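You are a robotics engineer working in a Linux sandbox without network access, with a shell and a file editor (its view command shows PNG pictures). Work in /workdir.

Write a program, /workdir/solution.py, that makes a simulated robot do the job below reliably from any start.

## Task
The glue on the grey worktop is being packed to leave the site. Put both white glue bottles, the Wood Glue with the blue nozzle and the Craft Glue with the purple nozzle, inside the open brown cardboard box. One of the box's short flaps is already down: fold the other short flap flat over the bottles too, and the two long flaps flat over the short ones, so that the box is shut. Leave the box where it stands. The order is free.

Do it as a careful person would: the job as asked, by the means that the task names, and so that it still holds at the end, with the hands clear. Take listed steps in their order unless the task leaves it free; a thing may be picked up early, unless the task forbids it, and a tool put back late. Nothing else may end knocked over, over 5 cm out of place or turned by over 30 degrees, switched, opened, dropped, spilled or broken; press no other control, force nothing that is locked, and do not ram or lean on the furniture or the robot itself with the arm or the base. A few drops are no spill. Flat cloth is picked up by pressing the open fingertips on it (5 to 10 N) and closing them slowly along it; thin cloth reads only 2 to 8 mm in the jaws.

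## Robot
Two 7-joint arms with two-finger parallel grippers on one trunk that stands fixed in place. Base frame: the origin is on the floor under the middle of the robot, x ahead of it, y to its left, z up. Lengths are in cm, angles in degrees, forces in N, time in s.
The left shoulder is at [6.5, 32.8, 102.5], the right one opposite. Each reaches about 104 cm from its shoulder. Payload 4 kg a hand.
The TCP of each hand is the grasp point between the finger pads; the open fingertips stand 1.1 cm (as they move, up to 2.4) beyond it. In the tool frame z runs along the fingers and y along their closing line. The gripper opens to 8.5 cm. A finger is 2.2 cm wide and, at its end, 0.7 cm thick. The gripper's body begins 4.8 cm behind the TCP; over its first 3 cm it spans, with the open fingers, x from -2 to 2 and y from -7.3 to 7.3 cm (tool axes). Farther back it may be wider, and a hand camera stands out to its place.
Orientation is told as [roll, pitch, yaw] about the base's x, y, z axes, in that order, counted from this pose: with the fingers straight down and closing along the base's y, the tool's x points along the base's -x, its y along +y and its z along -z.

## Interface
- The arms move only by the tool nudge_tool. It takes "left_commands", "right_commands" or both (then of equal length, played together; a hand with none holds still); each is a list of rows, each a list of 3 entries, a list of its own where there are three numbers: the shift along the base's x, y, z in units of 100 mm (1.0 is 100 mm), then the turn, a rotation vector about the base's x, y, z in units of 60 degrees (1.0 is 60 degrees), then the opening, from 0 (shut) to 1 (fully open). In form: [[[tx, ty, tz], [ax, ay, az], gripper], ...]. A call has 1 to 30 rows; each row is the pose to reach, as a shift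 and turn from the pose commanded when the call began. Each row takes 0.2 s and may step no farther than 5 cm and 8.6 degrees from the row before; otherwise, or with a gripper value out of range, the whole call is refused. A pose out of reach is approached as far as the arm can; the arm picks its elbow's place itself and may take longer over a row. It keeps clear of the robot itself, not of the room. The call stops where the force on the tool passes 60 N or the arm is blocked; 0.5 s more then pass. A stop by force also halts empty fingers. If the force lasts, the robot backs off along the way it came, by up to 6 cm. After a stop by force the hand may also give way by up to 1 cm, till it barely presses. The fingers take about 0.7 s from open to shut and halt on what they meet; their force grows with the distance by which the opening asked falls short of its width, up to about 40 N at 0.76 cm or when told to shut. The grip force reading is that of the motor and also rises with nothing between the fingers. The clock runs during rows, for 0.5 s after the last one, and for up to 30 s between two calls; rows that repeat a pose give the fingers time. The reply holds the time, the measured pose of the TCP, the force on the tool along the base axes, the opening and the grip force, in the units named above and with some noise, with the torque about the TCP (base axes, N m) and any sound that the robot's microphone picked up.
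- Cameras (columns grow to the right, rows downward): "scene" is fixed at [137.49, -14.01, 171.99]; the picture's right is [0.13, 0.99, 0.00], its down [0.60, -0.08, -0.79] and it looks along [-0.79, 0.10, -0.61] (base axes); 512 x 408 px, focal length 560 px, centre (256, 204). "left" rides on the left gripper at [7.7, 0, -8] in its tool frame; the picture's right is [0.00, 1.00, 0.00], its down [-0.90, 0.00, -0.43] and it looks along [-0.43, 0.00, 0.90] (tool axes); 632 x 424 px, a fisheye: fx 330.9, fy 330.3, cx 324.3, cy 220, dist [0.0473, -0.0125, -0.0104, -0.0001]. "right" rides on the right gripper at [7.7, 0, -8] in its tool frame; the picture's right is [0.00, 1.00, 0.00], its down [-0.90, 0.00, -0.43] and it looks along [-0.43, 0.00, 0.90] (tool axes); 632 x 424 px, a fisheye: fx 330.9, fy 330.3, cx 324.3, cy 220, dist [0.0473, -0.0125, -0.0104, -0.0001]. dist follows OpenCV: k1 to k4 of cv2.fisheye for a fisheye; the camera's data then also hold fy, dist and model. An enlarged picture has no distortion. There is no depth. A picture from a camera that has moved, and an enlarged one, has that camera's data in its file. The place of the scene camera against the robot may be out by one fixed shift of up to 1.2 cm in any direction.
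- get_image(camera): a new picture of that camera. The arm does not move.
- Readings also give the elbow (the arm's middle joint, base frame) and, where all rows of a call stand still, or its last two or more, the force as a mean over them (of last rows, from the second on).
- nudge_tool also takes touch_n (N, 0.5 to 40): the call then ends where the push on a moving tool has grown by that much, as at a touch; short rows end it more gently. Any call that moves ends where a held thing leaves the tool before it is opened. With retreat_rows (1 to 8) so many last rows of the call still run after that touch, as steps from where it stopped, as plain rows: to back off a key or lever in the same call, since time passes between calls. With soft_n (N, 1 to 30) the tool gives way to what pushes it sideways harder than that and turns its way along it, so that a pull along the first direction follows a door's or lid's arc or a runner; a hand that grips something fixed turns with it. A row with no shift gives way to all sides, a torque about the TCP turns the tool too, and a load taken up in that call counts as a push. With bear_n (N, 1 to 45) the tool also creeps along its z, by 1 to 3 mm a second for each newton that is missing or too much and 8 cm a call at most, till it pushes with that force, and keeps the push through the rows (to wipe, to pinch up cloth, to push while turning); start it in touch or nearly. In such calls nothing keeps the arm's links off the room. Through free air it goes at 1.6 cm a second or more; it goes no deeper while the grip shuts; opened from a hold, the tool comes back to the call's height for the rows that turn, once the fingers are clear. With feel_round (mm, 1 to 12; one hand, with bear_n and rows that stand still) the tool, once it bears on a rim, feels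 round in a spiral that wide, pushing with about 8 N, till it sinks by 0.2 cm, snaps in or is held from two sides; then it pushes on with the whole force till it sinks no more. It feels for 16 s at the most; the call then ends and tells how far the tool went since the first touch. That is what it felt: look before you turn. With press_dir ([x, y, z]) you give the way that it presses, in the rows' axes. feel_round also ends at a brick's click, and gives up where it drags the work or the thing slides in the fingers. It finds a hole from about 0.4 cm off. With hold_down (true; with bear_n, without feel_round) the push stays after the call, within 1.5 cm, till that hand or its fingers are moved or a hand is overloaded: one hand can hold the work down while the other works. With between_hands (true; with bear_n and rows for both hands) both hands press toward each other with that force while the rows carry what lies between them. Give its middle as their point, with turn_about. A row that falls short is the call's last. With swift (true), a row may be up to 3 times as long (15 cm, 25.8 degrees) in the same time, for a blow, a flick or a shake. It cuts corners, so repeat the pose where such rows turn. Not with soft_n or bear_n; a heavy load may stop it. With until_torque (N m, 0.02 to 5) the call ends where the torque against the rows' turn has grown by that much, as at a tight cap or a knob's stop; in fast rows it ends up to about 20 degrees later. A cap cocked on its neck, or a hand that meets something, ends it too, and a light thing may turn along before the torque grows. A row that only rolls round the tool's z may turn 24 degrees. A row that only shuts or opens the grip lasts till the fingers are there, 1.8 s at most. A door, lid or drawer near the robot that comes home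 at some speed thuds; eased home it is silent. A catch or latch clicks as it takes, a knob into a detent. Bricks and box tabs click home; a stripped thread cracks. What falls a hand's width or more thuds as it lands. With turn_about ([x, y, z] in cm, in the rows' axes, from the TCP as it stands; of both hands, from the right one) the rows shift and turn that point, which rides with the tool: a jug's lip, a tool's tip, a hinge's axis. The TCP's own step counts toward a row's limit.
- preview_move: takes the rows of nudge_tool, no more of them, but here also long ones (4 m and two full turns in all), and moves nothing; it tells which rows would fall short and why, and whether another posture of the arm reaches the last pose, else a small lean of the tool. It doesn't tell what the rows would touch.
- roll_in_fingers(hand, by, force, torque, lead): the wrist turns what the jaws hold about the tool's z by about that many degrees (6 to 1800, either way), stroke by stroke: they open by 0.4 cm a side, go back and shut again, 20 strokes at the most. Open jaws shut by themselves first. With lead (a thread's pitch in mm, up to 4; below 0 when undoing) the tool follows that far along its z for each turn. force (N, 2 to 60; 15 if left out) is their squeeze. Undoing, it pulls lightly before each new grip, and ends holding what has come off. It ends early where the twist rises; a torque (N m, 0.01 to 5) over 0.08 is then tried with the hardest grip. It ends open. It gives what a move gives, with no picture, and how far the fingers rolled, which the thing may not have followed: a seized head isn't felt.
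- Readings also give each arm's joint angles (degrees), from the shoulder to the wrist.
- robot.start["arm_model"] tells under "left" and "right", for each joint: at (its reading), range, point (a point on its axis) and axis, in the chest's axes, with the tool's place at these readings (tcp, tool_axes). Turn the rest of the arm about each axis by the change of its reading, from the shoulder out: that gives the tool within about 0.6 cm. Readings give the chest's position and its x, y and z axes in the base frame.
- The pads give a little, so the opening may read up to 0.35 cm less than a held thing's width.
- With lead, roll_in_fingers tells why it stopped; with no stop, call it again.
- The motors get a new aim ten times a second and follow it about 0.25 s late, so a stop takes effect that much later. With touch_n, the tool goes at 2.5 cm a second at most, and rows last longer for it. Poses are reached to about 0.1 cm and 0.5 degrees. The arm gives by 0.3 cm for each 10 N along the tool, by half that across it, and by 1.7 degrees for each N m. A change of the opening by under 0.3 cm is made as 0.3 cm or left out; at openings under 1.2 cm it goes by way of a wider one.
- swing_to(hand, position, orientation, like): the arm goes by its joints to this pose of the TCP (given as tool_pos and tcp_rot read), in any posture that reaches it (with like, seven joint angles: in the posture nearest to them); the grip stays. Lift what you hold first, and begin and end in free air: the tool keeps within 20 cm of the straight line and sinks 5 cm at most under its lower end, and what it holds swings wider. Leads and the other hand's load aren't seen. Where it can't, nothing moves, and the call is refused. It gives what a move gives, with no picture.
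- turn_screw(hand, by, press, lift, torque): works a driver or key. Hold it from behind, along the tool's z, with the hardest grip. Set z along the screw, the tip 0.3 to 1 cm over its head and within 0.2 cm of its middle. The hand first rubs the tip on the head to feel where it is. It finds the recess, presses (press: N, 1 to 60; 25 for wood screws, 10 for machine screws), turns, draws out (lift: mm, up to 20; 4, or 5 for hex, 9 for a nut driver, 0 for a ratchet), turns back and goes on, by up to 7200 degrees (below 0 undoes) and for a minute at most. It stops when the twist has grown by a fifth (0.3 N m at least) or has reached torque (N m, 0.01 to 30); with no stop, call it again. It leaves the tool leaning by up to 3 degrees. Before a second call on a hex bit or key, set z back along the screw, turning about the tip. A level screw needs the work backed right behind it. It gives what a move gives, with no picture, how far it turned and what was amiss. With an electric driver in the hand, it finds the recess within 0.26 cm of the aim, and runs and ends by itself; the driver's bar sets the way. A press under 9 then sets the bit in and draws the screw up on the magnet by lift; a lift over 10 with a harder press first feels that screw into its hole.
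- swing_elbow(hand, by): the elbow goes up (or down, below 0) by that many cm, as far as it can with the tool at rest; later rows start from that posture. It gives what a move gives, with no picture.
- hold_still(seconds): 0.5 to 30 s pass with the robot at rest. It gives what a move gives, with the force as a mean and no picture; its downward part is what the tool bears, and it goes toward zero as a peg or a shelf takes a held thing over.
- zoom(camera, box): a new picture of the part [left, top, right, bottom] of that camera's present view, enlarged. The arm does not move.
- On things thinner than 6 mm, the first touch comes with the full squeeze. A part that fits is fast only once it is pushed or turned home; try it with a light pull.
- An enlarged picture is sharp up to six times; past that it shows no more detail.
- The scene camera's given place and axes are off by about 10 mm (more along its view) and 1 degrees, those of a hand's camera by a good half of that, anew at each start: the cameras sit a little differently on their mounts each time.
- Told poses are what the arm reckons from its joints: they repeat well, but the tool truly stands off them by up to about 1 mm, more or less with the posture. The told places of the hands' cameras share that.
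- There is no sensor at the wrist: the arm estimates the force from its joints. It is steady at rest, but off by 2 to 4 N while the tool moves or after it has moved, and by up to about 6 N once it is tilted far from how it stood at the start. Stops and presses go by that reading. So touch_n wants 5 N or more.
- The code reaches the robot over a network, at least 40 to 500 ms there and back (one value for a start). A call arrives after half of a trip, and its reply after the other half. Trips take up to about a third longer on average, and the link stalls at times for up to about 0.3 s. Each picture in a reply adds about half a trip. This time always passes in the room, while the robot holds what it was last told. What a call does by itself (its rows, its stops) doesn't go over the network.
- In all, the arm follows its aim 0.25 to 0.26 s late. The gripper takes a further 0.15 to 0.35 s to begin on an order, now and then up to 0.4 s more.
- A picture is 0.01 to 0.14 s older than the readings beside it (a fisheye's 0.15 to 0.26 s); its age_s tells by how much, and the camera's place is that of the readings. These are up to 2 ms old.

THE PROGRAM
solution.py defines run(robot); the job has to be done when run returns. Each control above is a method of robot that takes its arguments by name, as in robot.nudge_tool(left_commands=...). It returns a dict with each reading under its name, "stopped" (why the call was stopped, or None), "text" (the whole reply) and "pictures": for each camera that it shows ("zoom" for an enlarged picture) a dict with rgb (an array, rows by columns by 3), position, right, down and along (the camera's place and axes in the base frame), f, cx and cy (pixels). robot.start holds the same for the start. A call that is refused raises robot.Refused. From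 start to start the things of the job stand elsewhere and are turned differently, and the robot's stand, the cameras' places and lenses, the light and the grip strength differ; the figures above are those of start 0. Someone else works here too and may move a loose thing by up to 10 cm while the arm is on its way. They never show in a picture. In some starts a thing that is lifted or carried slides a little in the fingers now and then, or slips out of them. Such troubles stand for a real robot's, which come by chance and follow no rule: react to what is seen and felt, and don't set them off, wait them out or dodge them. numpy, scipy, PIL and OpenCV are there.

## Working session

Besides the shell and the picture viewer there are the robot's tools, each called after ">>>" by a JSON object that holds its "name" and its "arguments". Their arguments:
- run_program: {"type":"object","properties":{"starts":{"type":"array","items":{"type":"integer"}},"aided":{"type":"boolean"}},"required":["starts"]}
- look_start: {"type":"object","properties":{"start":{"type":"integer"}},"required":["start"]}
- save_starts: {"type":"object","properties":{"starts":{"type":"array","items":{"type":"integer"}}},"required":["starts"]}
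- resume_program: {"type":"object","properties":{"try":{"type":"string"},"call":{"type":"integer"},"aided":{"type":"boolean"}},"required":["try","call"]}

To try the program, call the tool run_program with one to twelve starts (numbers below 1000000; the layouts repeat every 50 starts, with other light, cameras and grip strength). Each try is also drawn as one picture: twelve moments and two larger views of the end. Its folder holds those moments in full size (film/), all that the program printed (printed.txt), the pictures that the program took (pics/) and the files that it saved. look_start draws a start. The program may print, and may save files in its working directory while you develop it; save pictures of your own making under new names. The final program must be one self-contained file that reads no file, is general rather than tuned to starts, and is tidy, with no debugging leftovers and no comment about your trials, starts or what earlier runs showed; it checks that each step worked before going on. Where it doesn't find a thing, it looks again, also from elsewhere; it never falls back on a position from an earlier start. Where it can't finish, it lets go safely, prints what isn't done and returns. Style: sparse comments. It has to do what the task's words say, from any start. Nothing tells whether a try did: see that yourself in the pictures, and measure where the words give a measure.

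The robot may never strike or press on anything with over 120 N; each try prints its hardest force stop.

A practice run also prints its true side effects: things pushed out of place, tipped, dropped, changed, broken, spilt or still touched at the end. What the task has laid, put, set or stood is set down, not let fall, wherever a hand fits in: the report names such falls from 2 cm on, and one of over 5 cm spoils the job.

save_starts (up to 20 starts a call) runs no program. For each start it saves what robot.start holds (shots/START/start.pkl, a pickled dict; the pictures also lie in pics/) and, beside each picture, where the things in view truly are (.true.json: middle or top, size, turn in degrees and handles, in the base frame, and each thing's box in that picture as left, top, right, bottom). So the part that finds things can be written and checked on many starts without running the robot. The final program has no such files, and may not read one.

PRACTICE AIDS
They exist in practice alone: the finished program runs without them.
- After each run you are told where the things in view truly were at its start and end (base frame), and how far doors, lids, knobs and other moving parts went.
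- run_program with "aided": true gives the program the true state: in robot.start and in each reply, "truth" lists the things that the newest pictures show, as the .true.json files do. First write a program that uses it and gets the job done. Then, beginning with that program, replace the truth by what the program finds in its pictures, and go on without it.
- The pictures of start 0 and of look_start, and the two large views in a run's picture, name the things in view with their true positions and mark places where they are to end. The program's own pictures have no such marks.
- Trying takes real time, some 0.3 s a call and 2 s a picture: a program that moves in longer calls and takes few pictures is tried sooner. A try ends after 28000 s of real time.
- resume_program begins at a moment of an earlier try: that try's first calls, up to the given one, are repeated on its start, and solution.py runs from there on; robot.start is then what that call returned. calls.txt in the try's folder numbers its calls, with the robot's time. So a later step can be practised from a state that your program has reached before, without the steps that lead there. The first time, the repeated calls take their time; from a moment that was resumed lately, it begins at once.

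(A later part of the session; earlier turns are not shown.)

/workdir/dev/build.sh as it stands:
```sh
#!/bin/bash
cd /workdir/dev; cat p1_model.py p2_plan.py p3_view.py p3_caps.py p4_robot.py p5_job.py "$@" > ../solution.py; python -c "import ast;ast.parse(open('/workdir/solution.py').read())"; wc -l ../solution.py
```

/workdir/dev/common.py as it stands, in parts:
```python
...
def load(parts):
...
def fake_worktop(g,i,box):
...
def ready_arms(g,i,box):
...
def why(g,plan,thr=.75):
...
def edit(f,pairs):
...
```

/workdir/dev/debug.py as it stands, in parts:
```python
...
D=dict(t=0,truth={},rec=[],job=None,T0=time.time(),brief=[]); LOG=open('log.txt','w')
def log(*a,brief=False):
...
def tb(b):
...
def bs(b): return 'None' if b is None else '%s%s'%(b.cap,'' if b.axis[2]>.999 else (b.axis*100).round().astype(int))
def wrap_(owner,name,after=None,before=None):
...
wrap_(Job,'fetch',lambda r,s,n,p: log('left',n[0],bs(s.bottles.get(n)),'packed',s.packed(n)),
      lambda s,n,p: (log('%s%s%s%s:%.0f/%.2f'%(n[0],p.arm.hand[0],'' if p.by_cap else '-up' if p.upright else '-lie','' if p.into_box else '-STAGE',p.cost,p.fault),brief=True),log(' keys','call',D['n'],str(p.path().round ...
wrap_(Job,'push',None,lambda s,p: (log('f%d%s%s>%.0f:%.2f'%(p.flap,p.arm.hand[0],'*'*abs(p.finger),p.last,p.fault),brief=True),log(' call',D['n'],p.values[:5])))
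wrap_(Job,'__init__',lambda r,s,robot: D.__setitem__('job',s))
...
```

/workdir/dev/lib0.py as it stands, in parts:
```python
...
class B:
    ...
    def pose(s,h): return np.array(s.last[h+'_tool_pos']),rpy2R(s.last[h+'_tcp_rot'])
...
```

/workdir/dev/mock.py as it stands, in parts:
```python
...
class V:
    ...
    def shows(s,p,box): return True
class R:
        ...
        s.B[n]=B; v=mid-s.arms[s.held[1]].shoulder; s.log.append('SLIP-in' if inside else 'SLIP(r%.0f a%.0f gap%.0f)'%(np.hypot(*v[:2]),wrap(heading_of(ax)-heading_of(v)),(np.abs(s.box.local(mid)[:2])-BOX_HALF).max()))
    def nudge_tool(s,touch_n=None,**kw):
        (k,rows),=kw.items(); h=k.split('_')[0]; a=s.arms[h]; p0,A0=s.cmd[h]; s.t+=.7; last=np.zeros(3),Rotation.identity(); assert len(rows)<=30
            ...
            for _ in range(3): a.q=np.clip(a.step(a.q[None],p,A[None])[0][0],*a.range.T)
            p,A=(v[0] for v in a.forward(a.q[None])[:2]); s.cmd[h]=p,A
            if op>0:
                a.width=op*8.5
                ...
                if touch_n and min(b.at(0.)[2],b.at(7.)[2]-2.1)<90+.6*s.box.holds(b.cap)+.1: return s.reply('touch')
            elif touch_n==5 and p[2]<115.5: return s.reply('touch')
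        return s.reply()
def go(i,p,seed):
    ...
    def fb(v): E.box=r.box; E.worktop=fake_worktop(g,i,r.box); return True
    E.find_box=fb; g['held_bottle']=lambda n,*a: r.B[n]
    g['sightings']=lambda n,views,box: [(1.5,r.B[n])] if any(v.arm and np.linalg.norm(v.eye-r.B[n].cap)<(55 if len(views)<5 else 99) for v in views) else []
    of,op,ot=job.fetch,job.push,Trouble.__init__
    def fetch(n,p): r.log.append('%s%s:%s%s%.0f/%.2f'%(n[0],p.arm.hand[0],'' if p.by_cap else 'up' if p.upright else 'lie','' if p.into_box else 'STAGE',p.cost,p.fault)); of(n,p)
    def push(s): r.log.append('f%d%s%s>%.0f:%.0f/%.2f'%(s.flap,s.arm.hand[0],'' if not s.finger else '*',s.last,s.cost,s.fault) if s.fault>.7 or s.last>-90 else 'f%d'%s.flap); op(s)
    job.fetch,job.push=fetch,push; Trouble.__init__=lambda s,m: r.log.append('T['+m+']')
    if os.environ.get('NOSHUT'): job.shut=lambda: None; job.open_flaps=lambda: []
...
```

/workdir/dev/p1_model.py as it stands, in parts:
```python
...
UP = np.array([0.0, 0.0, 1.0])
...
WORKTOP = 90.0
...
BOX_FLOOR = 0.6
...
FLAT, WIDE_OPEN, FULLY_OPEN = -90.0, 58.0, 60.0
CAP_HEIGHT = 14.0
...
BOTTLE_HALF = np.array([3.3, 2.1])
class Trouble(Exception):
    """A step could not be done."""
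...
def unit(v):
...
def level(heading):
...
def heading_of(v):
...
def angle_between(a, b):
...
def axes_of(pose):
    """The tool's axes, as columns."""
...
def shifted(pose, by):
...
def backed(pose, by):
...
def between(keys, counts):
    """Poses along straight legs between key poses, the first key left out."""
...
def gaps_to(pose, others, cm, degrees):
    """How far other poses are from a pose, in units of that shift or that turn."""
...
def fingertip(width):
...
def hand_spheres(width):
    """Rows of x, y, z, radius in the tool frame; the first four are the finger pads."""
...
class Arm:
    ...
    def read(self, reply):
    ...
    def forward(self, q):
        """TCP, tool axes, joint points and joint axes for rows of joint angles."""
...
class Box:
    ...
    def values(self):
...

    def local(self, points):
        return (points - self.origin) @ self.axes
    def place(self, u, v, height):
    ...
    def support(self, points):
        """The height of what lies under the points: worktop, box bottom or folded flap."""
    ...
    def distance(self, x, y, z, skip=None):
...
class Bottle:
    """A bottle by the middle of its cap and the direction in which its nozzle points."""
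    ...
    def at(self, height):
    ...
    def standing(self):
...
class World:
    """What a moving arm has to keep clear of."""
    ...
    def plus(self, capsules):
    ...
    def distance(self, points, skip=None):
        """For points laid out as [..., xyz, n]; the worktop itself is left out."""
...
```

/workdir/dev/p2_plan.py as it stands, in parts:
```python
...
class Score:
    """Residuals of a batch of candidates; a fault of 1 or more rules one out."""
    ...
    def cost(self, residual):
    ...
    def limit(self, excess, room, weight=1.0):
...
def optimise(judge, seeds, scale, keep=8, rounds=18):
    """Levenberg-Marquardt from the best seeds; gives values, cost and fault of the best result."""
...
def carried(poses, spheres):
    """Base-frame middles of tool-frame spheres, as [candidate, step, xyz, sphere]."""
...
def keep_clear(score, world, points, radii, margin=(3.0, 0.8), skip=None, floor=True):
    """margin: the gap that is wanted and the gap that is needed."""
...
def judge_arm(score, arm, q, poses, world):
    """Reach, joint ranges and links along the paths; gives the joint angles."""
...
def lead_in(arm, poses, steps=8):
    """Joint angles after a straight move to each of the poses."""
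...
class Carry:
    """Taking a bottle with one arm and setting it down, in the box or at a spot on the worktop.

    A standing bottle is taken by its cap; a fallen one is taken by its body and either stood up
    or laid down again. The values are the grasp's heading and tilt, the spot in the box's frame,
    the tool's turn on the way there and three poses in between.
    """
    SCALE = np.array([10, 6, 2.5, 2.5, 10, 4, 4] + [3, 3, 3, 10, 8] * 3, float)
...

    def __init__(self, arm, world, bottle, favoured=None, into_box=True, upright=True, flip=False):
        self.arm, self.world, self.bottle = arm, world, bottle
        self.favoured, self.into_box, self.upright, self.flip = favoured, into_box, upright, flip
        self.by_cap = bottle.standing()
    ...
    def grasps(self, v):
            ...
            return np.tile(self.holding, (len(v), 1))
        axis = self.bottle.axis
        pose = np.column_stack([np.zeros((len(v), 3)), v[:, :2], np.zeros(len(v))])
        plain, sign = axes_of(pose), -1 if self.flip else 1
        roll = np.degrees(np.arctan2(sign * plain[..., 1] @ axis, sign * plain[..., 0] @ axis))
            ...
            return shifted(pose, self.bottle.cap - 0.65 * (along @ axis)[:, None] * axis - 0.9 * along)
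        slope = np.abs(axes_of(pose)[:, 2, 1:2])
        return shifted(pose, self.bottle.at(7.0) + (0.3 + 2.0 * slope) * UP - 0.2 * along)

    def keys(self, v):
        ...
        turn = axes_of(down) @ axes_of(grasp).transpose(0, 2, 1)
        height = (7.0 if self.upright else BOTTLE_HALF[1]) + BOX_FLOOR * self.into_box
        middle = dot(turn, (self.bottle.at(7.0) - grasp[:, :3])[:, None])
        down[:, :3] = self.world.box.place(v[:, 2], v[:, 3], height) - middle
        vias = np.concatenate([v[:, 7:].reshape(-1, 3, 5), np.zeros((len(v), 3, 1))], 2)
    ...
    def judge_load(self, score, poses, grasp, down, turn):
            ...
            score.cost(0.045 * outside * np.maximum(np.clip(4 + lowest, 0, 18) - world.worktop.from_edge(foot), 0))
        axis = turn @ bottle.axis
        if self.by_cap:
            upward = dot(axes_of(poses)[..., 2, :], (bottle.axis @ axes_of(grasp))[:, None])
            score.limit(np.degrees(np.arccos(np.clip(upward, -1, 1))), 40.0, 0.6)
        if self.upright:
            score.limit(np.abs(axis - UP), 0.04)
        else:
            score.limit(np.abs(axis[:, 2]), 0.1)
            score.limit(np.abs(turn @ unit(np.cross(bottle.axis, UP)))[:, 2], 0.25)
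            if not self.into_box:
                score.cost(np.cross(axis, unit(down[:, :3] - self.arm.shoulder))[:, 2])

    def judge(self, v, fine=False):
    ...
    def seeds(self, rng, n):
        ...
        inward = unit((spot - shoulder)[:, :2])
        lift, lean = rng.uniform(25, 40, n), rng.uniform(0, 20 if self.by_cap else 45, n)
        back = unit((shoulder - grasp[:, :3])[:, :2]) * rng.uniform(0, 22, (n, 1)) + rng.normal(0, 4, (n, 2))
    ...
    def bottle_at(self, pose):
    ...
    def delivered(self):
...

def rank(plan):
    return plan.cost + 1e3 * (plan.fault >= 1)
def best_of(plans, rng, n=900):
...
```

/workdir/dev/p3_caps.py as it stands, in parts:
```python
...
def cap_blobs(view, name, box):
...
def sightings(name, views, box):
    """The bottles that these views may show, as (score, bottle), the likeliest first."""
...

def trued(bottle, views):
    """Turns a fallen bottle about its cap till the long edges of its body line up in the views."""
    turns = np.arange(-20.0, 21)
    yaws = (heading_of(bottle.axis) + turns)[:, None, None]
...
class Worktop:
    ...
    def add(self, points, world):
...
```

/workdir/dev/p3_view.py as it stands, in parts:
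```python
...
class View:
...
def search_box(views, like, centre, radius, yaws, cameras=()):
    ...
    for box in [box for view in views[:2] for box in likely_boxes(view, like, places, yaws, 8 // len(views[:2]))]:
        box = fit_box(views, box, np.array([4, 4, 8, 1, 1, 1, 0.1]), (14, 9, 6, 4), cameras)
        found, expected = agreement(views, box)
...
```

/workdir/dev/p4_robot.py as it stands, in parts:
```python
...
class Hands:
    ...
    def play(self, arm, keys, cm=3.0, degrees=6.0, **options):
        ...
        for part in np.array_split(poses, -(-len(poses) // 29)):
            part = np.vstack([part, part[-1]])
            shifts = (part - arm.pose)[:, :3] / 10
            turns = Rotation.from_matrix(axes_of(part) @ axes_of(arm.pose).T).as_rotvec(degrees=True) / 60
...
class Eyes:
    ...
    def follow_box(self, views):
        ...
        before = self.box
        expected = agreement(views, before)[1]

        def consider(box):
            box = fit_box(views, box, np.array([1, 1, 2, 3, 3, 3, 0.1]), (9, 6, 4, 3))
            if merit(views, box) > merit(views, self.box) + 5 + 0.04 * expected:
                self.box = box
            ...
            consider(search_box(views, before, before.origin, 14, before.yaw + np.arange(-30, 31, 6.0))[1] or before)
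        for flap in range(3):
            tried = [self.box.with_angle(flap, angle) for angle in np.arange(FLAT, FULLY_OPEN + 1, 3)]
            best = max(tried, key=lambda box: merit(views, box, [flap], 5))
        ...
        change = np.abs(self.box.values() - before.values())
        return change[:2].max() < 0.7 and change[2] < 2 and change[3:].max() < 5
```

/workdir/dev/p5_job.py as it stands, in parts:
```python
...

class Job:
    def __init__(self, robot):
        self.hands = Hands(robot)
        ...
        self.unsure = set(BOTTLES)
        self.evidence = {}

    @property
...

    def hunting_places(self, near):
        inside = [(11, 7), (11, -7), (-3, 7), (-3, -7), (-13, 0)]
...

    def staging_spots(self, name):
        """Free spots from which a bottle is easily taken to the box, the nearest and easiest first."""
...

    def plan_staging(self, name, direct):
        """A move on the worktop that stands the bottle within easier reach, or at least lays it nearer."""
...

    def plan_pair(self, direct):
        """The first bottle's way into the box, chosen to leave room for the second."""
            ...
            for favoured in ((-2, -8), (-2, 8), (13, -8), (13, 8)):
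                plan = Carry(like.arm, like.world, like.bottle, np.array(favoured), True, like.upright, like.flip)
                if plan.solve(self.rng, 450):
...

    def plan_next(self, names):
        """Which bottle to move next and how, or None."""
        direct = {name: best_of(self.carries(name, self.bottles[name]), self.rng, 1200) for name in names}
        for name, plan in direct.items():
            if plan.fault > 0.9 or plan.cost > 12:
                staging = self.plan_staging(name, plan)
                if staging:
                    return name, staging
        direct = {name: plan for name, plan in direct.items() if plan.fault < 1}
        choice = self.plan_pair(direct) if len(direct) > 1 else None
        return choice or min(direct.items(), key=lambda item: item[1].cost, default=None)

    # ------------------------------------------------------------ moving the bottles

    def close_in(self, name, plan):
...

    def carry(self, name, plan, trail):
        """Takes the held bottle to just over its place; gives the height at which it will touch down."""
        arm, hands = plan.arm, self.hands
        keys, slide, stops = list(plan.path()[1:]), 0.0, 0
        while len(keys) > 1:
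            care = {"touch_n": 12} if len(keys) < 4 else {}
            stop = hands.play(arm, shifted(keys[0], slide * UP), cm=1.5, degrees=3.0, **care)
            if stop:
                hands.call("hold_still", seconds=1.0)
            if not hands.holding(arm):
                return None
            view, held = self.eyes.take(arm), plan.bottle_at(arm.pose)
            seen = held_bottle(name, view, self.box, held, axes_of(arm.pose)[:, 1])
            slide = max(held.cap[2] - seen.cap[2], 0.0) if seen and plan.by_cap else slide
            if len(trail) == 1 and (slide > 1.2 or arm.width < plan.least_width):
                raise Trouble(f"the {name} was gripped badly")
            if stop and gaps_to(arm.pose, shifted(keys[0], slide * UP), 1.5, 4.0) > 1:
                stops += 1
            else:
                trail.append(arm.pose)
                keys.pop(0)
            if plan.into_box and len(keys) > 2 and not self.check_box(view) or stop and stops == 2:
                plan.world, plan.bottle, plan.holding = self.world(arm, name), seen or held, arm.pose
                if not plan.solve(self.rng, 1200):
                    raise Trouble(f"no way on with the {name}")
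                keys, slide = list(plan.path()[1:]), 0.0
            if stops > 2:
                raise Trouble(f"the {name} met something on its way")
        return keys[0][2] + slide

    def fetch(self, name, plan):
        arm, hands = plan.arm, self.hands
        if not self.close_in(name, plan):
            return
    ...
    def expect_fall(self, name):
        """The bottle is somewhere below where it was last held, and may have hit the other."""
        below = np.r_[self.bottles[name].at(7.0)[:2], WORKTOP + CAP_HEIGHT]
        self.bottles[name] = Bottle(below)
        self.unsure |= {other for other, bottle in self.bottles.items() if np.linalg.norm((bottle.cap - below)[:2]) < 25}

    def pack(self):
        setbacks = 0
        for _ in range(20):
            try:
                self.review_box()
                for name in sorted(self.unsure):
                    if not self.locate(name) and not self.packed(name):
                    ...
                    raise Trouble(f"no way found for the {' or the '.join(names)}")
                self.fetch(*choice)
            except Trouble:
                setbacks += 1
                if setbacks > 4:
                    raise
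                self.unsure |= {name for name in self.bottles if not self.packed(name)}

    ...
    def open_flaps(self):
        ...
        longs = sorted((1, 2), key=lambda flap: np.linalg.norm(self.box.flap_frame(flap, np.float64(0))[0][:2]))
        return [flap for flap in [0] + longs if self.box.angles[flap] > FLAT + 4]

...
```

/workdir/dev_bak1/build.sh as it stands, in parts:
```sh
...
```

```bash
cd /workdir/dev; python - <<'E'
from common import *
edit('p2_plan.py',[('''def rank(plan):''','''class Drag:
    """Drawing a fallen bottle to where it can be gripped, with the shut fingers pressed on top of it.

    The values are the shift over the worktop, and the tool's heading, tilt and roll at either end.
    """
    SCALE = np.array([3, 3] + [10, 8, 15] * 2, float)

    def __init__(self, arm, world, bottle):
        self.arm, self.world, self.bottle = arm, world, bottle
        self.values, self.cost, self.fault = None, np.inf, np.inf

    def keys(self, v):
        top = self.bottle.at(6.0) + np.clip(self.bottle.cap[2] - WORKTOP, *BOTTLE_HALF[::-1]) * UP
        pads = top + UP + np.c_[v[:, :2], np.zeros(len(v))][:, None] * [[0], [1]]
        ends = backed(np.concatenate([pads, v[:, 2:].reshape(-1, 2, 3)], 2), fingertip(0) - 1.0)
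        over = shifted(ends, 3.5 * UP)
        return np.stack([backed(over[:, 0], 8), over[:, 0], ends[:, 0], ends[:, 1], over[:, 1]], 1)

    def judge(self, v):
        keys, score, world = self.keys(v), Score(len(v)), self.world
        poses, spheres = np.concatenate([keys[:, :1], between(keys, [3, 2, 10, 1])], 1), hand_spheres(0.0)
        fingers = spheres[:, 2] > -5
        keep_clear(score, world, carried(poses, spheres), spheres[:, 3], (2.5, np.where(fingers, -0.3, 0.6)))
        judge_arm(score, self.arm, lead_in(self.arm, poses[:, 0]), poses[:, ::2], world)
        score.limit(np.abs(v[:, 3::3]) - 35, 33.0)
        score.cost(np.c_[0.03 * v[:, :2], 0.02 * (v[:, 5:] - v[:, 2:5]), 0.004 * v[:, 4]])
        shift = keys[:, 3, :3] * 0 + np.c_[v[:, :2], np.zeros(len(v))]
        body = np.array([self.bottle.at(height) for height in (2.0, 7.0, 12.0, 16.0)]).T
        way = body + (shift[:, None] * np.linspace(0, 1, 9)[:, None])[..., None]
        for gaps in (world.distance(way), world.worktop.distance(way)):
            score.limit(np.minimum(gaps[:, :1], 5.0) - gaps, 1.0, 0.5)
            score.cost(0.15 * np.maximum(9 - gaps[:, -1], 0))
        middle = way[:, -1, :, 1]
        inland = world.worktop.from_edge(middle)
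        score.limit(np.minimum(world.worktop.from_edge(body[:, 1:2].T), 9) - inland, 3.0)
        score.cost(0.15 * np.maximum(12 - inland, 0))
        score.cost(0.2 * np.maximum(15 - world.distance(middle.T + 15 * UP[:, None]), 0))
        score.cost(0.2 * np.maximum(np.linalg.norm((middle - self.arm.shoulder)[:, :2], axis=1) - 58, 0))
        score.limit(6 - np.linalg.norm(shift, axis=1), 3.0)
        return score

    def solve(self, rng, n=900):
        v = np.zeros((n, 8))
        v[:, :2] = rng.normal(0, 12, (n, 2))
        bearing = heading_of(self.bottle.at(6.0) - self.arm.shoulder)
        v[:, 2:5] = v[:, 5:] = rng.uniform([bearing - 60, 5, -90], [bearing + 60, 65, 90], (n, 3))
        self.values, self.cost, self.fault = optimise(self.judge, v, self.SCALE, n // 75, 22)
        return self.fault < 1

    def path(self):
        return self.keys(self.values[None])[0]


def rank(plan):'''.replace("keys[:, 3, :3] * 0 + ",""))])
edit('p4_robot.py',[('''            part = np.vstack([part, part[-1]])
''','''            part = np.vstack([part, part[-1]])
''')])
E
cat > /tmp/x_drag.py <<'E'

def show(job,tag):
    job.eyes.take(); print(tag,[(t['centre'],t.get('tilt'),t.get('yaw')) for t in D['T'] if t['name']=='glue bottle'],job.arms[0].pose,D['reply']['left_contact_force'])
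def RESUME(job):
    arm=job.arms[0]; H=job.hands; b=job.bottles['Wood Glue']=Bottle([91.6,39.9,92.8],[1,-.05,0])
    p=Drag(arm,job.world(arm,'Wood Glue'),b); p.solve(job.rng); print(p.cost,p.fault,p.values); K=p.path()
    H.grip(arm,0.0); job.go(arm,K[0]); H.must_play(arm,K[1]); show(job,'over')
    H.lower(arm,K[2,2],3.0); show(job,'touch')
    for f in (.25,.5,1):
        goal=K[2]+f*(K[3]-K[2]); goal[2]=arm.pose[2]
        print(H.play(arm,goal,cm=0.6,bear_n=8,press_dir=[0,0,-1]),D['t']); show(job,str(f))
    H.play(arm,shifted(arm.pose,4*UP)); show(job,'up')
E
cat > /tmp/t.py <<'E'
import sys; sys.path.insert(0,'/workdir/dev')
from common import *
g=load(['p1_model','p2_plan','p3_view','p3_caps']); globals().update(g); rng=np.random.default_rng(0)
box=Box(76.2,17.8,272.6); arms=ready_arms(g,33,box); W=World(box,[],fake_worktop(g,33,box)); t=time.time()
p=Drag(arms[0],W,Bottle([91.6,39.9,92.8],[1,-.05,0])); p.solve(rng); print(p.cost,p.fault,p.values,time.time()-t,why(g,p,.5)); print(p.path())
E
python /tmp/t.py; ./build.sh debug.py /tmp/state.py resume.py /tmp/x_drag.py
```

```text
3.3579106 0.8397789001464844 [-19.1   8.4 -43.2  42.6   1.6 -46.9  35.6  -2.1] 0.2641563415527344 judge:417 0.84@(1, 3)
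[[ 79.   44.7 107.  -43.2  42.6   1.6]
 [ 82.9  40.9 101.1 -43.2  42.6   1.6]
 [ 82.9  40.9  97.6 -43.2  42.6   1.6]
 [ 63.9  49.3  97.7 -46.9  35.6  -2.1]
 [ 63.9  49.3 101.2 -46.9  35.6  -2.1]]
2019 ../solution.py
```

>>> {"name": "resume_program", "arguments": {"try": "012_start83", "call": 61, "aided": true}}

```text
start 83: the program crashed; ended at 120 s after 0 calls; force stops 0; side effects: none; picture: runs/014_start83/film.png
truly, at the start (base frame, cm): glue bottle middle [74.7, 54.8, 98.7], turned 153.0 degrees; cardboard box middle [75.9, 17.6, 101.3], turned -87.0 degrees; glue bottle middle [88.3, -26.0, 98.7], turned 112.0 degrees; cardboard box right flap middle [77.0, -4.5, 118.7], turned to 30.1 degrees (shut -90.0, open 60.0); cardboard box back flap middle [94.4, 18.5, 118.0], turned to 45.2 degrees (shut -90.0, open 60.0); cardboard box front flap middle [57.4, 16.7, 118.0], turned to 45.2 degrees (shut -90.0, open 60.0); cardboard box left flap middle [75.3, 29.4, 112.7], turned to -90.0 degrees (shut -90.0, open 60.0)
truly, at the end (base frame, cm): glue bottle middle [86.3, 40.1, 93.2], turned 84.0 degrees; cardboard box middle [75.9, 17.5, 101.4], turned -87.0 degrees; glue bottle middle [88.3, -26.0, 98.7], turned 112.0 degrees; cardboard box right flap middle [76.9, -4.6, 118.7], turned to 30.0 degrees (shut -90.0, open 60.0); cardboard box back flap middle [94.5, 18.3, 118.0], turned to 45.2 degrees (shut -90.0, open 60.0); cardboard box front flap middle [57.4, 16.7, 118.0], turned to 45.2 degrees (shut -90.0, open 60.0)
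truly, parts that move: cardboard box right flap turns from -90 (shut) to 60 (open) degrees: 30.1 at the start, 30 to 30.1 on the way, 30 at the end; cardboard box back flap turns from -90 (shut) to 60 (open) degrees: 45.2 at the start, 45.2 to 45.2 on the way, 45.2 at the end; cardboard box front flap turns from -90 (shut) to 60 (open) degrees: 45.2 at the start, 45.2 to 45.2 on the way, 45.2 at the end; cardboard box left flap turns from -90 (shut) to 60 (open) degrees: -90 at the start, -90 to -90 on the way, -90 at the end
Traceback (most recent call last):
  File "solution.py", line 1979, in <module>
    wrap_(None,'held_bottle',lambda r,n,v,box,e,c: log('  held','None' if r is None else r.cap-e.cap,tb(r),'exp',tb(e)))
    ~~~~~^^^^^^^^^^^^^^^^^^^^^^^^^^^^^^^^^^^^^^^^^^^^^^^^^^^^^^^^^^^^^^^^^^^^^^^^^^^^^^^^^^^^^^^^^^^^^^^^^^^^^^^^^^^^^^^
  File "solution.py", line 1948, in wrap_
    f=getattr(owner,name) if owner else globals()[name]
                                        ~~~~~~~~~^^^^^^
KeyError: 'held_bottle'
```

```bash
cd /workdir/dev; sed -i "/wrap_(None,'held_bottle'/d" debug.py; ./build.sh debug.py /tmp/state.py resume.py /tmp/x_drag.py; cd /tmp; python -c "import runpy; runpy.run_path('/workdir/solution.py')"
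```

```text
2018 ../solution.py
```

>>> {"name": "resume_program", "arguments": {"try": "012_start83", "call": 61, "aided": true}}

```text
start 83: the program ran to its end; ended at 146 s after 15 calls; force stops 0; side effects: none; picture: runs/015_start83/film.png
truly, at the start (base frame, cm): glue bottle middle [74.7, 54.8, 98.7], turned 153.0 degrees; cardboard box middle [75.9, 17.6, 101.3], turned -87.0 degrees; glue bottle middle [88.3, -26.0, 98.7], turned 112.0 degrees; cardboard box right flap middle [77.0, -4.5, 118.7], turned to 30.1 degrees (shut -90.0, open 60.0); cardboard box back flap middle [94.4, 18.5, 118.0], turned to 45.2 degrees (shut -90.0, open 60.0); cardboard box front flap middle [57.4, 16.7, 118.0], turned to 45.2 degrees (shut -90.0, open 60.0); cardboard box left flap middle [75.3, 29.4, 112.7], turned to -90.0 degrees (shut -90.0, open 60.0)
truly, at the end (base frame, cm): glue bottle middle [66.6, 48.8, 93.2], turned 84.0 degrees; cardboard box middle [75.9, 17.5, 101.4], turned -87.0 degrees; glue bottle middle [88.3, -26.0, 98.7], turned 112.0 degrees; cardboard box right flap middle [76.9, -4.6, 118.7], turned to 30.0 degrees (shut -90.0, open 60.0); cardboard box back flap middle [94.5, 18.3, 118.0], turned to 45.2 degrees (shut -90.0, open 60.0); cardboard box front flap middle [57.4, 16.7, 118.0], turned to 45.2 degrees (shut -90.0, open 60.0); cardboard box left flap middle [75.4, 29.3, 112.8], turned to -90.0 degrees (shut -90.0, open 60.0); piece of cornice with a glued bead middle [74.0, 76.0, 91.7], turned -93.0 degrees
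truly, parts that move: cardboard box right flap turns from -90 (shut) to 60 (open) degrees: 30.1 at the start, 30 to 30.1 on the way, 30 at the end; cardboard box back flap turns from -90 (shut) to 60 (open) degrees: 45.2 at the start, 45.2 to 45.2 on the way, 45.2 at the end; cardboard box front flap turns from -90 (shut) to 60 (open) degrees: 45.2 at the start, 45.2 to 45.2 on the way, 45.2 at the end; cardboard box left flap turns from -90 (shut) to 60 (open) degrees: -90 at the start, -90 to -90 on the way, -90 at the end; sealant gun trigger slides from 0 (shut) to 28 (open) mm: -0 at the start, -0 to -0 on the way, -0 at the end; cordless glue gun trigger slides from 0 (shut) to 16 (open) mm: -0 at the start, -0 to -0 on the way, -0 at the end; sealant gun rod slides from 0 (shut) to 135 (open) mm: 0 at the start, 0 to 0 on the way, 0 at the end; cordless glue gun switch slides from 0 (shut) to 12 (open) mm: 0 at the start, 0 to 0 on the way, 0 at the end
3.1718097 0.8167762756347656 [-19.4   8.3 -36.7  41.  -82.3 -39.6  33.4 -85.5]
over [([86.3, 40.1, 93.2], 90, 84.0), ([88.3, -26.0, 98.7], 0, 112.0)] [ 82.9  40.8 101.2 -37.   41.3 -82.4] [-1.7, 0.2, 1.4]
touch [([86.3, 40.1, 93.2], 90, 84.0), ([88.3, -26.0, 98.7], 0, 112.0)] [ 82.9  40.8  98.6 -36.8  41.3 -82.1] [-0.4, 0.1, 2.7]
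None 136.6
0.25 [([81.5, 42.2, 93.2], 90, 84.0), ([88.3, -26.0, 98.7], 0, 112.0)] [ 78.2  42.9  98.5 -37.   39.5 -83.1] [-0.2, -1.8, 8.5]
None 139.5
0.5 [([76.5, 44.2, 93.2], 90, 84.0), ([88.3, -26.0, 98.7], 0, 112.0)] [ 73.2  44.9  98.6 -38.5  37.1 -84.2] [3.0, -1.4, 7.9]
None 144.2
1 [([66.6, 48.7, 93.2], 90, 83.0), ([88.3, -26.0, 98.7], 0, 112.0)] [ 63.5  49.2  98.6 -39.   33.  -85. ] [1.0, -1.4, 8.4]
up [([66.6, 48.8, 93.2], 90, 84.0), ([88.3, -26.0, 98.7], 0, 112.0)] [ 63.5  49.3 102.2 -39.4  32.6 -85.4] [-0.1, 0.5, -0.6]
146s/83s
```

```bash
cd /workdir/dev; python - <<'E'
from common import *
edit('p2_plan.py',[
('''    """Taking a bottle with one arm and setting it down, in the box or at a spot on the worktop.

    A standing bottle is taken by its cap; a fallen one is taken by its body and either stood up
    or laid down again. The values are the grasp's heading and tilt, the spot in the box's frame,
    the tool's turn on the way there and three poses in between.
''','''    """Taking a bottle with one arm and standing it in the box or at a spot on the worktop.

    A standing bottle is taken by its cap, a fallen one by its body. The values are the grasp's
    heading and tilt, the spot in the box's frame, the tool's turn on the way there and three
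    poses in between.
'''),
('into_box=True, upright=True, flip=False):','into_box=True, flip=False):'),
('self.favoured, self.into_box, self.upright, self.flip = favoured, into_box, upright, flip','self.favoured, self.into_box, self.flip = favoured, into_box, flip'),
('''        slope = np.abs(axes_of(pose)[:, 2, 1:2])
        return shifted(pose, self.bottle.at(7.0) + (0.3 + 2.0 * slope) * UP - 0.2 * along)''',
'''        slope, middle = np.abs(axes_of(pose)[:, 2, 1:2]), self.bottle.at(7.0)
        under = self.world.box.support(middle)
        if middle[2] < under + 4:
            middle[2] = under + BOTTLE_HALF[1] + 0.5 * (under > WORKTOP)
        return shifted(pose, middle + (0.3 + 2.0 * slope) * UP - 0.2 * along)'''),
('''        height = (7.0 if self.upright else BOTTLE_HALF[1]) + BOX_FLOOR * self.into_box
''',''),
('v[:, 3], height) - middle','v[:, 3], 7.0 + BOX_FLOOR * self.into_box) - middle'),
('''        axis = turn @ bottle.axis
''',''),
('''        if self.upright:
            score.limit(np.abs(axis - UP), 0.04)
        else:
            score.limit(np.abs(axis[:, 2]), 0.1)
            score.limit(np.abs(turn @ unit(np.cross(bottle.axis, UP)))[:, 2], 0.25)
            if not self.into_box:
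                score.cost(np.cross(axis, unit(down[:, :3] - self.arm.shoulder))[:, 2])
''','''        score.limit(np.abs(turn @ bottle.axis - UP), 0.04)
'''),
('''        axis = self.bottle.axis
        top = axis if self.upright else unit(UP - axis[2] * axis)
        x, y, z = (top @ axes_of(grasp)).T''','''        x, y, z = (self.bottle.axis @ axes_of(grasp)).T'''),
('rng.uniform(0, 20 if self.by_cap else 45, n)','rng.uniform(0, 20, n)'),
('0.004 * v[:, 4]])','0.01 * v[:, 4]])'),
])
edit('p4_robot.py',[
('''        expected = agreement(views, before)[1]

        def consider(box):
            box = fit_box(views, box, np.array([1, 1, 2, 3, 3, 3, 0.1]), (9, 6, 4, 3))''',
'''        expected = agreement(views, before)[1]
        covered = before.flat(0) and before.angles[1:3].min() < -45

        def consider(box):
            box = fit_box(views, box, np.array([1, 1, 2, 0.01 if covered else 3, 3, 3, 0.01]), (9, 6, 4, 3))'''),
('''        for flap in range(3):
            tried''','''        for flap in (1, 2) if covered else (0, 1, 2):
            tried'''),
('''        return change[:2].max() < 0.7 and change[2] < 2 and change[3:].max() < 5
''','''        if change[:2].max() < 0.7 and change[2] < 2 and change[3:].max() < 5:
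            self.box = before
        return self.box is before
'''),
])
edit('p3_view.py',[('np.array([4, 4, 8, 1, 1, 1, 0.1])','np.array([4, 4, 8, 1, 1, 1, 0.01])')])
edit('p1_model.py',[('''    def local(self, points):''','''    def flat(self, flap):
        return self.angles[flap] < FLAT + 4

    def local(self, points):''')])
s=open('p5_job.py').read()
a=s.index('    def hunting_places'); b=s.index('    def staging_spots')
s=s[:a]+'''    def hunting_places(self):
        inside = [(11, 7), (11, -7), (-3, 7), (-3, -7), (-13, 0)]
        around = [(u, v) for u in (-32, 0, 32) for v in (-27, 0, 27) if u or v]
        farther = 58 * level(np.arange(0.0, 360, 45))[:, :2]
        places = self.box.place(*np.vstack([inside, around, farther]).T, 8.0)
        return places[np.linalg.norm(places[:, :2], axis=1) < 110]

    def locate(self, name):
        """Confirms a bottle's place from close by, hunting round and inside the box if need be."""
        last = self.bottles[name].cap if name in self.bottles else self.box.origin
        leads = [(-np.linalg.norm(place - last) / 100, place) for place in self.hunting_places()]
        leads += [(0.6, last)] if name in self.bottles else []
        scene, looked = self.eyes.take(), []
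        for _ in range(10 if self.packed(name) else 28):
            leads += [(score, bottle.cap) for score, bottle in sightings(name, [scene], self.box)[:2]]
            visits = np.array([sum(np.linalg.norm((place - p)[:2]) < 8 for p in looked) for _, place in leads])
            best = np.argmax([score for score, _ in leads] - 0.5 * visits)
            looked.append(np.maximum(leads[best][1], [-np.inf, -np.inf, WORKTOP + 5]))
            pitch, aside = VIEW_ANGLES[visits[best] % len(VIEW_ANGLES)]
            views = self.look(self.arms, looked[-1], 38, pitch=pitch, aside=aside, baseline=5.0)
            scene = self.eyes.take()
            self.eyes.follow_box([scene, *views])
            found = sightings(name, views, self.box)[:2]
            if found and found[0][0] > 1.0 - 0.15 * visits[best]:
                self.bottles[name], self.evidence[name] = trued(found[0][1], views), views
                self.eyes.map_worktop(views, self.bottles.values())
                return True
            leads += [(score, bottle.cap) for score, bottle in found]
        return False

    def glance(self, name, arm, expected):
        """Checks with the hand's camera that a bottle is where it is expected, and refines its place."""
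        view = self.eyes.take(arm)
        views = [view] if expected.standing() else self.evidence[name] + [view]
        seen = next((bottle for _, bottle in sightings(name, views, self.box)
                     if np.linalg.norm(bottle.cap - expected.cap) < 2.0
                     and angle_between(bottle.axis, expected.axis) < 30), None)
        if not expected.standing():
            seen = None if missing(name, expected, view, self.box) else trued(seen or expected, views)
        if seen is None:
            self.unsure.add(name)
        else:
            self.bottles[name], self.evidence[name] = seen, views
        return seen

    # ------------------------------------------------------------ planning the bottles' ways

    def arms_near(self, bottle):
        return [arm for arm in self.arms if np.linalg.norm(bottle.cap - arm.shoulder) < 104] or self.arms

    def carries(self, name, bottle, extra=(), **options):
        return [Carry(arm, self.world(arm, name).plus(extra), bottle, flip=flip, **options)
                for arm in self.arms_near(bottle) for flip in ([False] if bottle.standing() else [False, True])]

'''+s[b:]
a=s.index('    def plan_staging'); b=s.index('    def plan_pair')
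s=s[:a]+'''    def plan_staging(self, name, to_beat=np.inf):
        """A move that stands the bottle on the worktop within easy reach of the box, or None."""
        options = []
        for spot in self.staging_spots(name):
            move = best_of(self.carries(name, self.bottles[name], favoured=spot, into_box=False), self.rng, 450)
            if move.fault < 1:
                then = best_of(self.carries(name, move.delivered()), self.rng, 600)
                if rank(then) < to_beat:
                    options.append((move.cost + rank(then), move))
                if then.fault < 0.8 and move.fault < 0.8:
                    break
        return min(options, key=lambda option: option[0])[1] if options else None

    def plan_righting(self, name):
        """The way to stand a fallen bottle up or, where that is awkward, to draw it to a better place."""
        move, bottle = self.plan_staging(name), self.bottles[name]
        if move is None or move.fault > 0.8 and name not in self.dragged:
            drag = best_of([Drag(arm, self.world(arm, name), bottle) for arm in self.arms_near(bottle)], self.rng)
            if drag.fault < 1 and self.box.support(bottle.at(7.0)) == WORKTOP:
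                return drag
        return move

'''+s[b:]
a=s.index('    def plan_next'); b=s.index('        direct = {name: plan for name, plan in direct.items() if plan.fault < 1}')
s=s[:a]+'''    def plan_next(self, names):
        """Which bottle to move next and how, or None."""
        direct = {}
        for name in names:
            move = None
            if self.bottles[name].standing():
                plan = direct[name] = best_of(self.carries(name, self.bottles[name]), self.rng, 1200)
                if plan.fault > 0.9 or plan.cost > 12:
                    move = self.plan_staging(name, rank(plan) - 3)
            else:
                move = self.plan_righting(name)
            if move:
                return name, move
'''+s[b:]
a=s.index('    def carry(self'); b=s.index('    def fetch(')
s=s[:a]+'''    def carry(self, name, plan, trail):
        """Takes the held bottle to just over its place; gives the height at which it will touch down."""
        arm, hands = plan.arm, self.hands
        keys, slide, stops = list(plan.path()[1:]), 0.0, 0
        while len(keys) > 1:
            goal = shifted(keys[0], slide * UP)
            stop = hands.play(arm, goal, cm=1.5, degrees=3.0, **({"touch_n": 12} if len(keys) < 4 else {}))
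            if stop:
                hands.call("hold_still", seconds=1.0)
            if not hands.holding(arm):
                return None
            if arm.width < plan.least_width:
                if len(trail) == 1:
                    raise Trouble(f"the {name} was gripped badly")
                slide = 2.5
            if stop and gaps_to(arm.pose, goal, 1.5, 4.0) > 1:
                stops += 1
            else:
                trail.append(arm.pose)
                keys.pop(0)
            if stops > 4:
                raise Trouble(f"the {name} met something on its way")
            blocked = stop and stops in (2, 4)
            if blocked or plan.into_box and len(keys) > 2 and not self.check_box(self.eyes.take(arm)):
                held = plan.bottle_at(arm.pose)
                plan.world = self.world(arm, name).plus([(held.at(-2.5), held.at(-2.0), 2.0)] if blocked else [])
                plan.bottle, plan.holding, plan.favoured = held, arm.pose, None if plan.into_box else plan.favoured
                if not plan.solve(self.rng, 1200):
                    raise Trouble(f"no way on with the {name}")
                keys = list(plan.path()[1:])
        return keys[0][2] + slide

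'''+s[b:]
open('p5_job.py','w').write(s)
edit('p5_job.py',[
('''class Job:
''','''VIEW_ANGLES = ((32, 0), (45, 40), (45, -40), (15, 0))  # from straight down, and to the side


class Job:
'''),
('''        self.evidence = {}
''','''        self.evidence, self.dragged = {}, set()
'''),
('np.array(favoured), True, like.upright, like.flip)','np.array(favoured))'),
('''        below = np.r_[self.bottles[name].at(7.0)[:2], WORKTOP + CAP_HEIGHT]
        self.bottles[name] = Bottle(below)
        self.unsure |= {other for other, bottle in self.bottles.items() if np.linalg.norm((bottle.cap - below)[:2]) < 25}
''','''        middle = self.bottles[name].at(7.0)
        self.bottles[name] = Bottle([*middle[:2], self.box.support(middle) + CAP_HEIGHT])
        self.unsure |= {other for other, bottle in self.bottles.items()
                        if other == name or not self.packed(other) and np.linalg.norm((bottle.cap - middle)[:2]) < 30}

    def drag(self, name, plan):
        arm, hands = plan.arm, self.hands
        hands.grip(arm, 0.0)
        self.go(arm, plan.path()[0])
        if not self.check_box() or self.glance(name, arm, plan.bottle) is None:
            return
        plan.bottle = self.bottles[name]
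        _, over, first, last, _ = plan.path()
        hands.must_play(arm, over, cm=1.5, touch_n=10)
        hands.lower(arm, first[2], 2.0)
        hands.play(arm, np.r_[last[:2], arm.pose[2], last[3:]], cm=0.8, bear_n=8, press_dir=[0, 0, -1])
        self.bottles[name] = Bottle(plan.bottle.cap + (arm.pose - first)[:3] * [1, 1, 0], plan.bottle.axis)
        self.unsure.add(name)
        self.dragged.add(name)
        hands.must_play(arm, np.r_[arm.pose[:2], over[2] + 2, arm.pose[3:]])
'''),
('''                self.fetch(*choice)
''','''                (self.drag if isinstance(choice[1], Drag) else self.fetch)(*choice)
'''),
('''        for _ in range(20):
            try:
                self.review_box()
                for name in sorted''','''        for _ in range(30):
            try:
                self.review_box()
                for name in sorted'''),
('''                if setbacks > 4:
                    raise
                self.unsure''','''                if setbacks > 6:
                    raise
                self.unsure'''),
('if self.box.angles[flap] > FLAT + 4]','if not self.box.flat(flap)]'),
])
edit('p3_caps.py',[
('''def trued(bottle, views):
    """Turns a fallen bottle about its cap till the long edges of its body line up in the views."""
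''','''def missing(name, bottle, view, box):
    """Whether a view that should show this bottle's cap has nothing of its colour there."""
    points = np.array([bottle.cap, bottle.at(16.0)])
    if not view.shows(points, box).all() or view.behind(points, bottle.spheres()[:-1]).any():
        return False
    return all(np.linalg.norm(np.cross(blob.ray, bottle.cap - view.eye)) > 2.5 for blob in cap_blobs(view, name, box))


def trued(bottle, views):
    """Turns a fallen bottle about its cap till the long edges of its body line up in the views."""
    if bottle.standing():
        return bottle
''')])
edit('debug.py',[
("'' if p.by_cap else '-up' if p.upright else '-lie'","'' if p.by_cap else '-up'"),
("wrap_(Job,'push'","""wrap_(Job,'drag',None,lambda s,n,p: (log('%s%s-DRAG:%.0f/%.2f'%(n[0],p.arm.hand[0],p.cost,p.fault),brief=True),log(' keys','call',D['n'],str(p.path().round().astype(int)).replace('\\n',''))))
wrap_(None,'trued',lambda r,b,v: r.standing() or log('  trued',bs(r),tb(r)))
def dump(job,*a):
    D.setdefault('states',{})[D['n']]=dict(box=job.box.values(),mounts={c:m.copy() for c,m in job.eyes.mounts.items()},bottles={n:(b.cap,b.axis) for n,b in job.bottles.items()},unsure=set(job.unsure),worktop={k:np.copy(v) if v is not None else None for k,v in vars(job.eyes.worktop).items()})
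    pickle.dump(D['states'],open('states.pkl','wb'))
wrap_(Job,'review_box',None,dump); wrap_(Job,'plan_next',None,dump)
wrap_(Job,'expect_fall',None,lambda s,n: log('FALL',n[0],s.box.local(s.bottles[n].at(0.)).round().astype(int),brief=True))
wrap_(Job,'push'"""),
])
E
cat > force.py <<'E'

# dev only: lets each bottle go once on its first way to the box, to practise the recovery
_play=Hands.play; FR=np.random.default_rng(); FD={}
def play(s,arm,keys,*a,**k):
    f=sys._getframe(1)
    if f.f_code.co_name=='carry' and f.f_locals['plan'].into_box:
        n=f.f_locals['name']; leg=FD.setdefault(n,FR.choice([5,4,3,2],p=[.3,.4,.25,.05]))
        if leg==len(f.f_locals['keys']):
            FD[n]=0; r=_play(s,arm,arm.pose+FR.uniform(.1,1)*(keys-arm.pose),*a,**k)
            if s.holding(arm): s.grip(arm,5.0); s.grip(arm,0.0); log('FORCED')
            return 'left'
    return _play(s,arm,keys,*a,**k)
Hands.play=play
E
python - <<'E'
from common import *
edit('mock.py',[
("E.find_box=fb; g['held_bottle']=lambda n,*a: r.B[n]","E.find_box=fb; g['missing']=lambda *a: False; g['trued']=lambda b,v: b"),
("'' if p.by_cap else 'up' if p.upright else 'lie'","'' if p.by_cap else 'up'"),
("    def nudge_tool(s,touch_n=None,**kw):","    def nudge_tool(s,touch_n=None,bear_n=None,press_dir=None,**kw):"),
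("            p,A=(v[0] for v in a.forward(a.q[None])[:2]); s.cmd[h]=p,A\n","""            p,A=(v[0] for v in a.forward(a.q[None])[:2]); dp=p-s.cmd[h][0]; s.cmd[h]=p,A
            if bear_n:
                n=min(s.B,key=lambda n:np.linalg.norm(s.B[n].at(6.)-p)); s.B[n]=Bottle(s.B[n].cap+dp*[1,1,0],s.B[n].axis); continue
"""),
("elif touch_n==5 and p[2]<115.5: return","elif touch_n==5 and (p[2]<96.3 or 110<p[2]<115.5): return"),
("    job.fetch,job.push=fetch,push;","    od=job.drag; job.drag=lambda n,p: (r.log.append('%s%s:DRAG%.0f/%.2f'%(n[0],p.arm.hand[0],p.cost,p.fault)),od(n,p))\n    job.fetch,job.push=fetch,push;"),
])
E
time (NOSHUT=1 python mock.py 0.5 0 1 2 3 4 5 > /tmp/m1.txt & NOSHUT=1 python mock.py 0.5 6 7 8 9 10 11 > /tmp/m2.txt; wait); cat /tmp/m1.txt /tmp/m2.txt
```

```text
0 ok 224s/44 Wl:2/0.42 Cr:3/0.38 SLIP-stands Cr:3/0.38 SLIP(r67 a-48 gap15) Cr:upSTAGE3/0.34 Cr:3/0.36
1 ok 149s/30 Wl:3/0.44 Cr:4/0.55
2 ok 353s/77 Wl:3/0.32 SLIP(r64 a-46 gap15) Wl:upSTAGE7/0.76 SLIP(r63 a79 gap21) Wl:upSTAGE6/0.70 SLIP(r61 a124 gap21) Wl:upSTAGE5/0.50 SLIP(r58 a119 gap23) Wl:upSTAGE4/0.67 SLIP(r58 a109 gap29) Wl:upSTAGE5/0.70 SLIP(r55 a-130 gap28) Wl:upSTAGE2/0.38 Wl:3/0.30 Cr:4/0.70
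3 ok 177s/22 Cr:STAGE6/0.79 SLIP-stands Wl:3/0.70 Cr:4/0.67
4 ok 137s/16 Wl:2/0.30 Cr:3/0.41
5 ok 138s/39 Cr:3/0.34 Wl:7/0.85
6 ok 246s/44 Wl:4/0.56 Cr:4/0.73 SLIP(r56 a142 gap16) Cr:upSTAGE2/0.15 SLIP(r59 a32 gap16) Cr:upSTAGE1/0.57 Cr:4/0.72
7 ok 139s/30 Wl:4/0.64 Cr:3/0.33
8 ok 139s/24 Wl:2/0.28 SLIP-in Cr:3/0.33
9 ok 265s/33 Wl:2/0.21 Cr:3/0.33 SLIP(r66 a-58 gap35) Cr:upSTAGE2/0.25 Cr:3/0.32 SLIP(r59 a-114 gap32) Cr:upSTAGE1/0.37 Cr:3/0.36
10 ok 241s/46 Wl:4/0.35 Cr:3/0.67 SLIP(r66 a-84 gap15) Cr:upSTAGE3/0.30 SLIP(r66 a-86 gap19) Cr:upSTAGE3/0.28 Cl:2/0.30 SLIP-in
11 FAIL 920s/318 Wl:3/0.33 SLIP(r56 a-168 gap18) Wl:upSTAGE2/0.37 SLIP(r59 a-32 gap17) Wl:upSTAGE2/0.11 Wl:3/0.33 SLIP(r58 a-164 gap18) Wl:upSTAGE2/0.27 SLIP(r53 a163 gap19) Wl:upSTAGE3/0.24 SLIP(r54 a105 gap18) Wl:upSTAGE4/0.54 SLIP(r59 a65 gap23) Wl:upSTAGE5/0.69 SLIP(r53 a105 gap26) Wl:upSTAGE4/0.65 SLIP(r60 a-8 gap29) Wl:upSTAGE2/0.33 SLIP(r61 a154 gap21) Wl:upSTAGE4/0.49 SLIP(r63 a-61 gap19) Wl:upSTAGE1/0.34 SLIP(r67 a-16 gap12) Wl:DRAG0/0.02 Wl:upSTAGE2/0.38 SLIP(r58 a54 gap19) Wl:upSTAGE5/0.68 SLIP(r63 a44 gap24) Wl:upSTAGE3/0.48 SLIP(r65 a-96 gap17) Wl:upSTAGE2/0.33 SLIP(r65 a-58 gap10) Wl:DRAG0/0.02 Wl:upSTAGE1/0.63 Wl:3/0.33 Cr:2/0.19 SLIP(r70 a49 gap11) Cr:upSTAGE21/0.79 Cl:3/0.41 SLIP(r65 a5 gap25) Cl:DRAG1/0.47 Cl:upSTAGE2/0.62 SLIP(r61 a-91 gap15) Cl:upSTAGE2/0.68 SLIP(r63 a51 gap18) Cl:upSTAGE5/0.69 Cl:3/0.39 SLIP(r57 a100 gap23) Cl:upSTAGE5/0.70 Cl:3/0.36 SLIP(r50 a-158 gap20)
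real	8m15.415s
user	11m23.701s
sys	0m10.367s
```

```bash
cd /workdir/dev; ./build.sh debug.py force.py; cd /tmp; python -c "import runpy; runpy.run_path('/workdir/solution.py')"
```

```text
2051 ../solution.py
```

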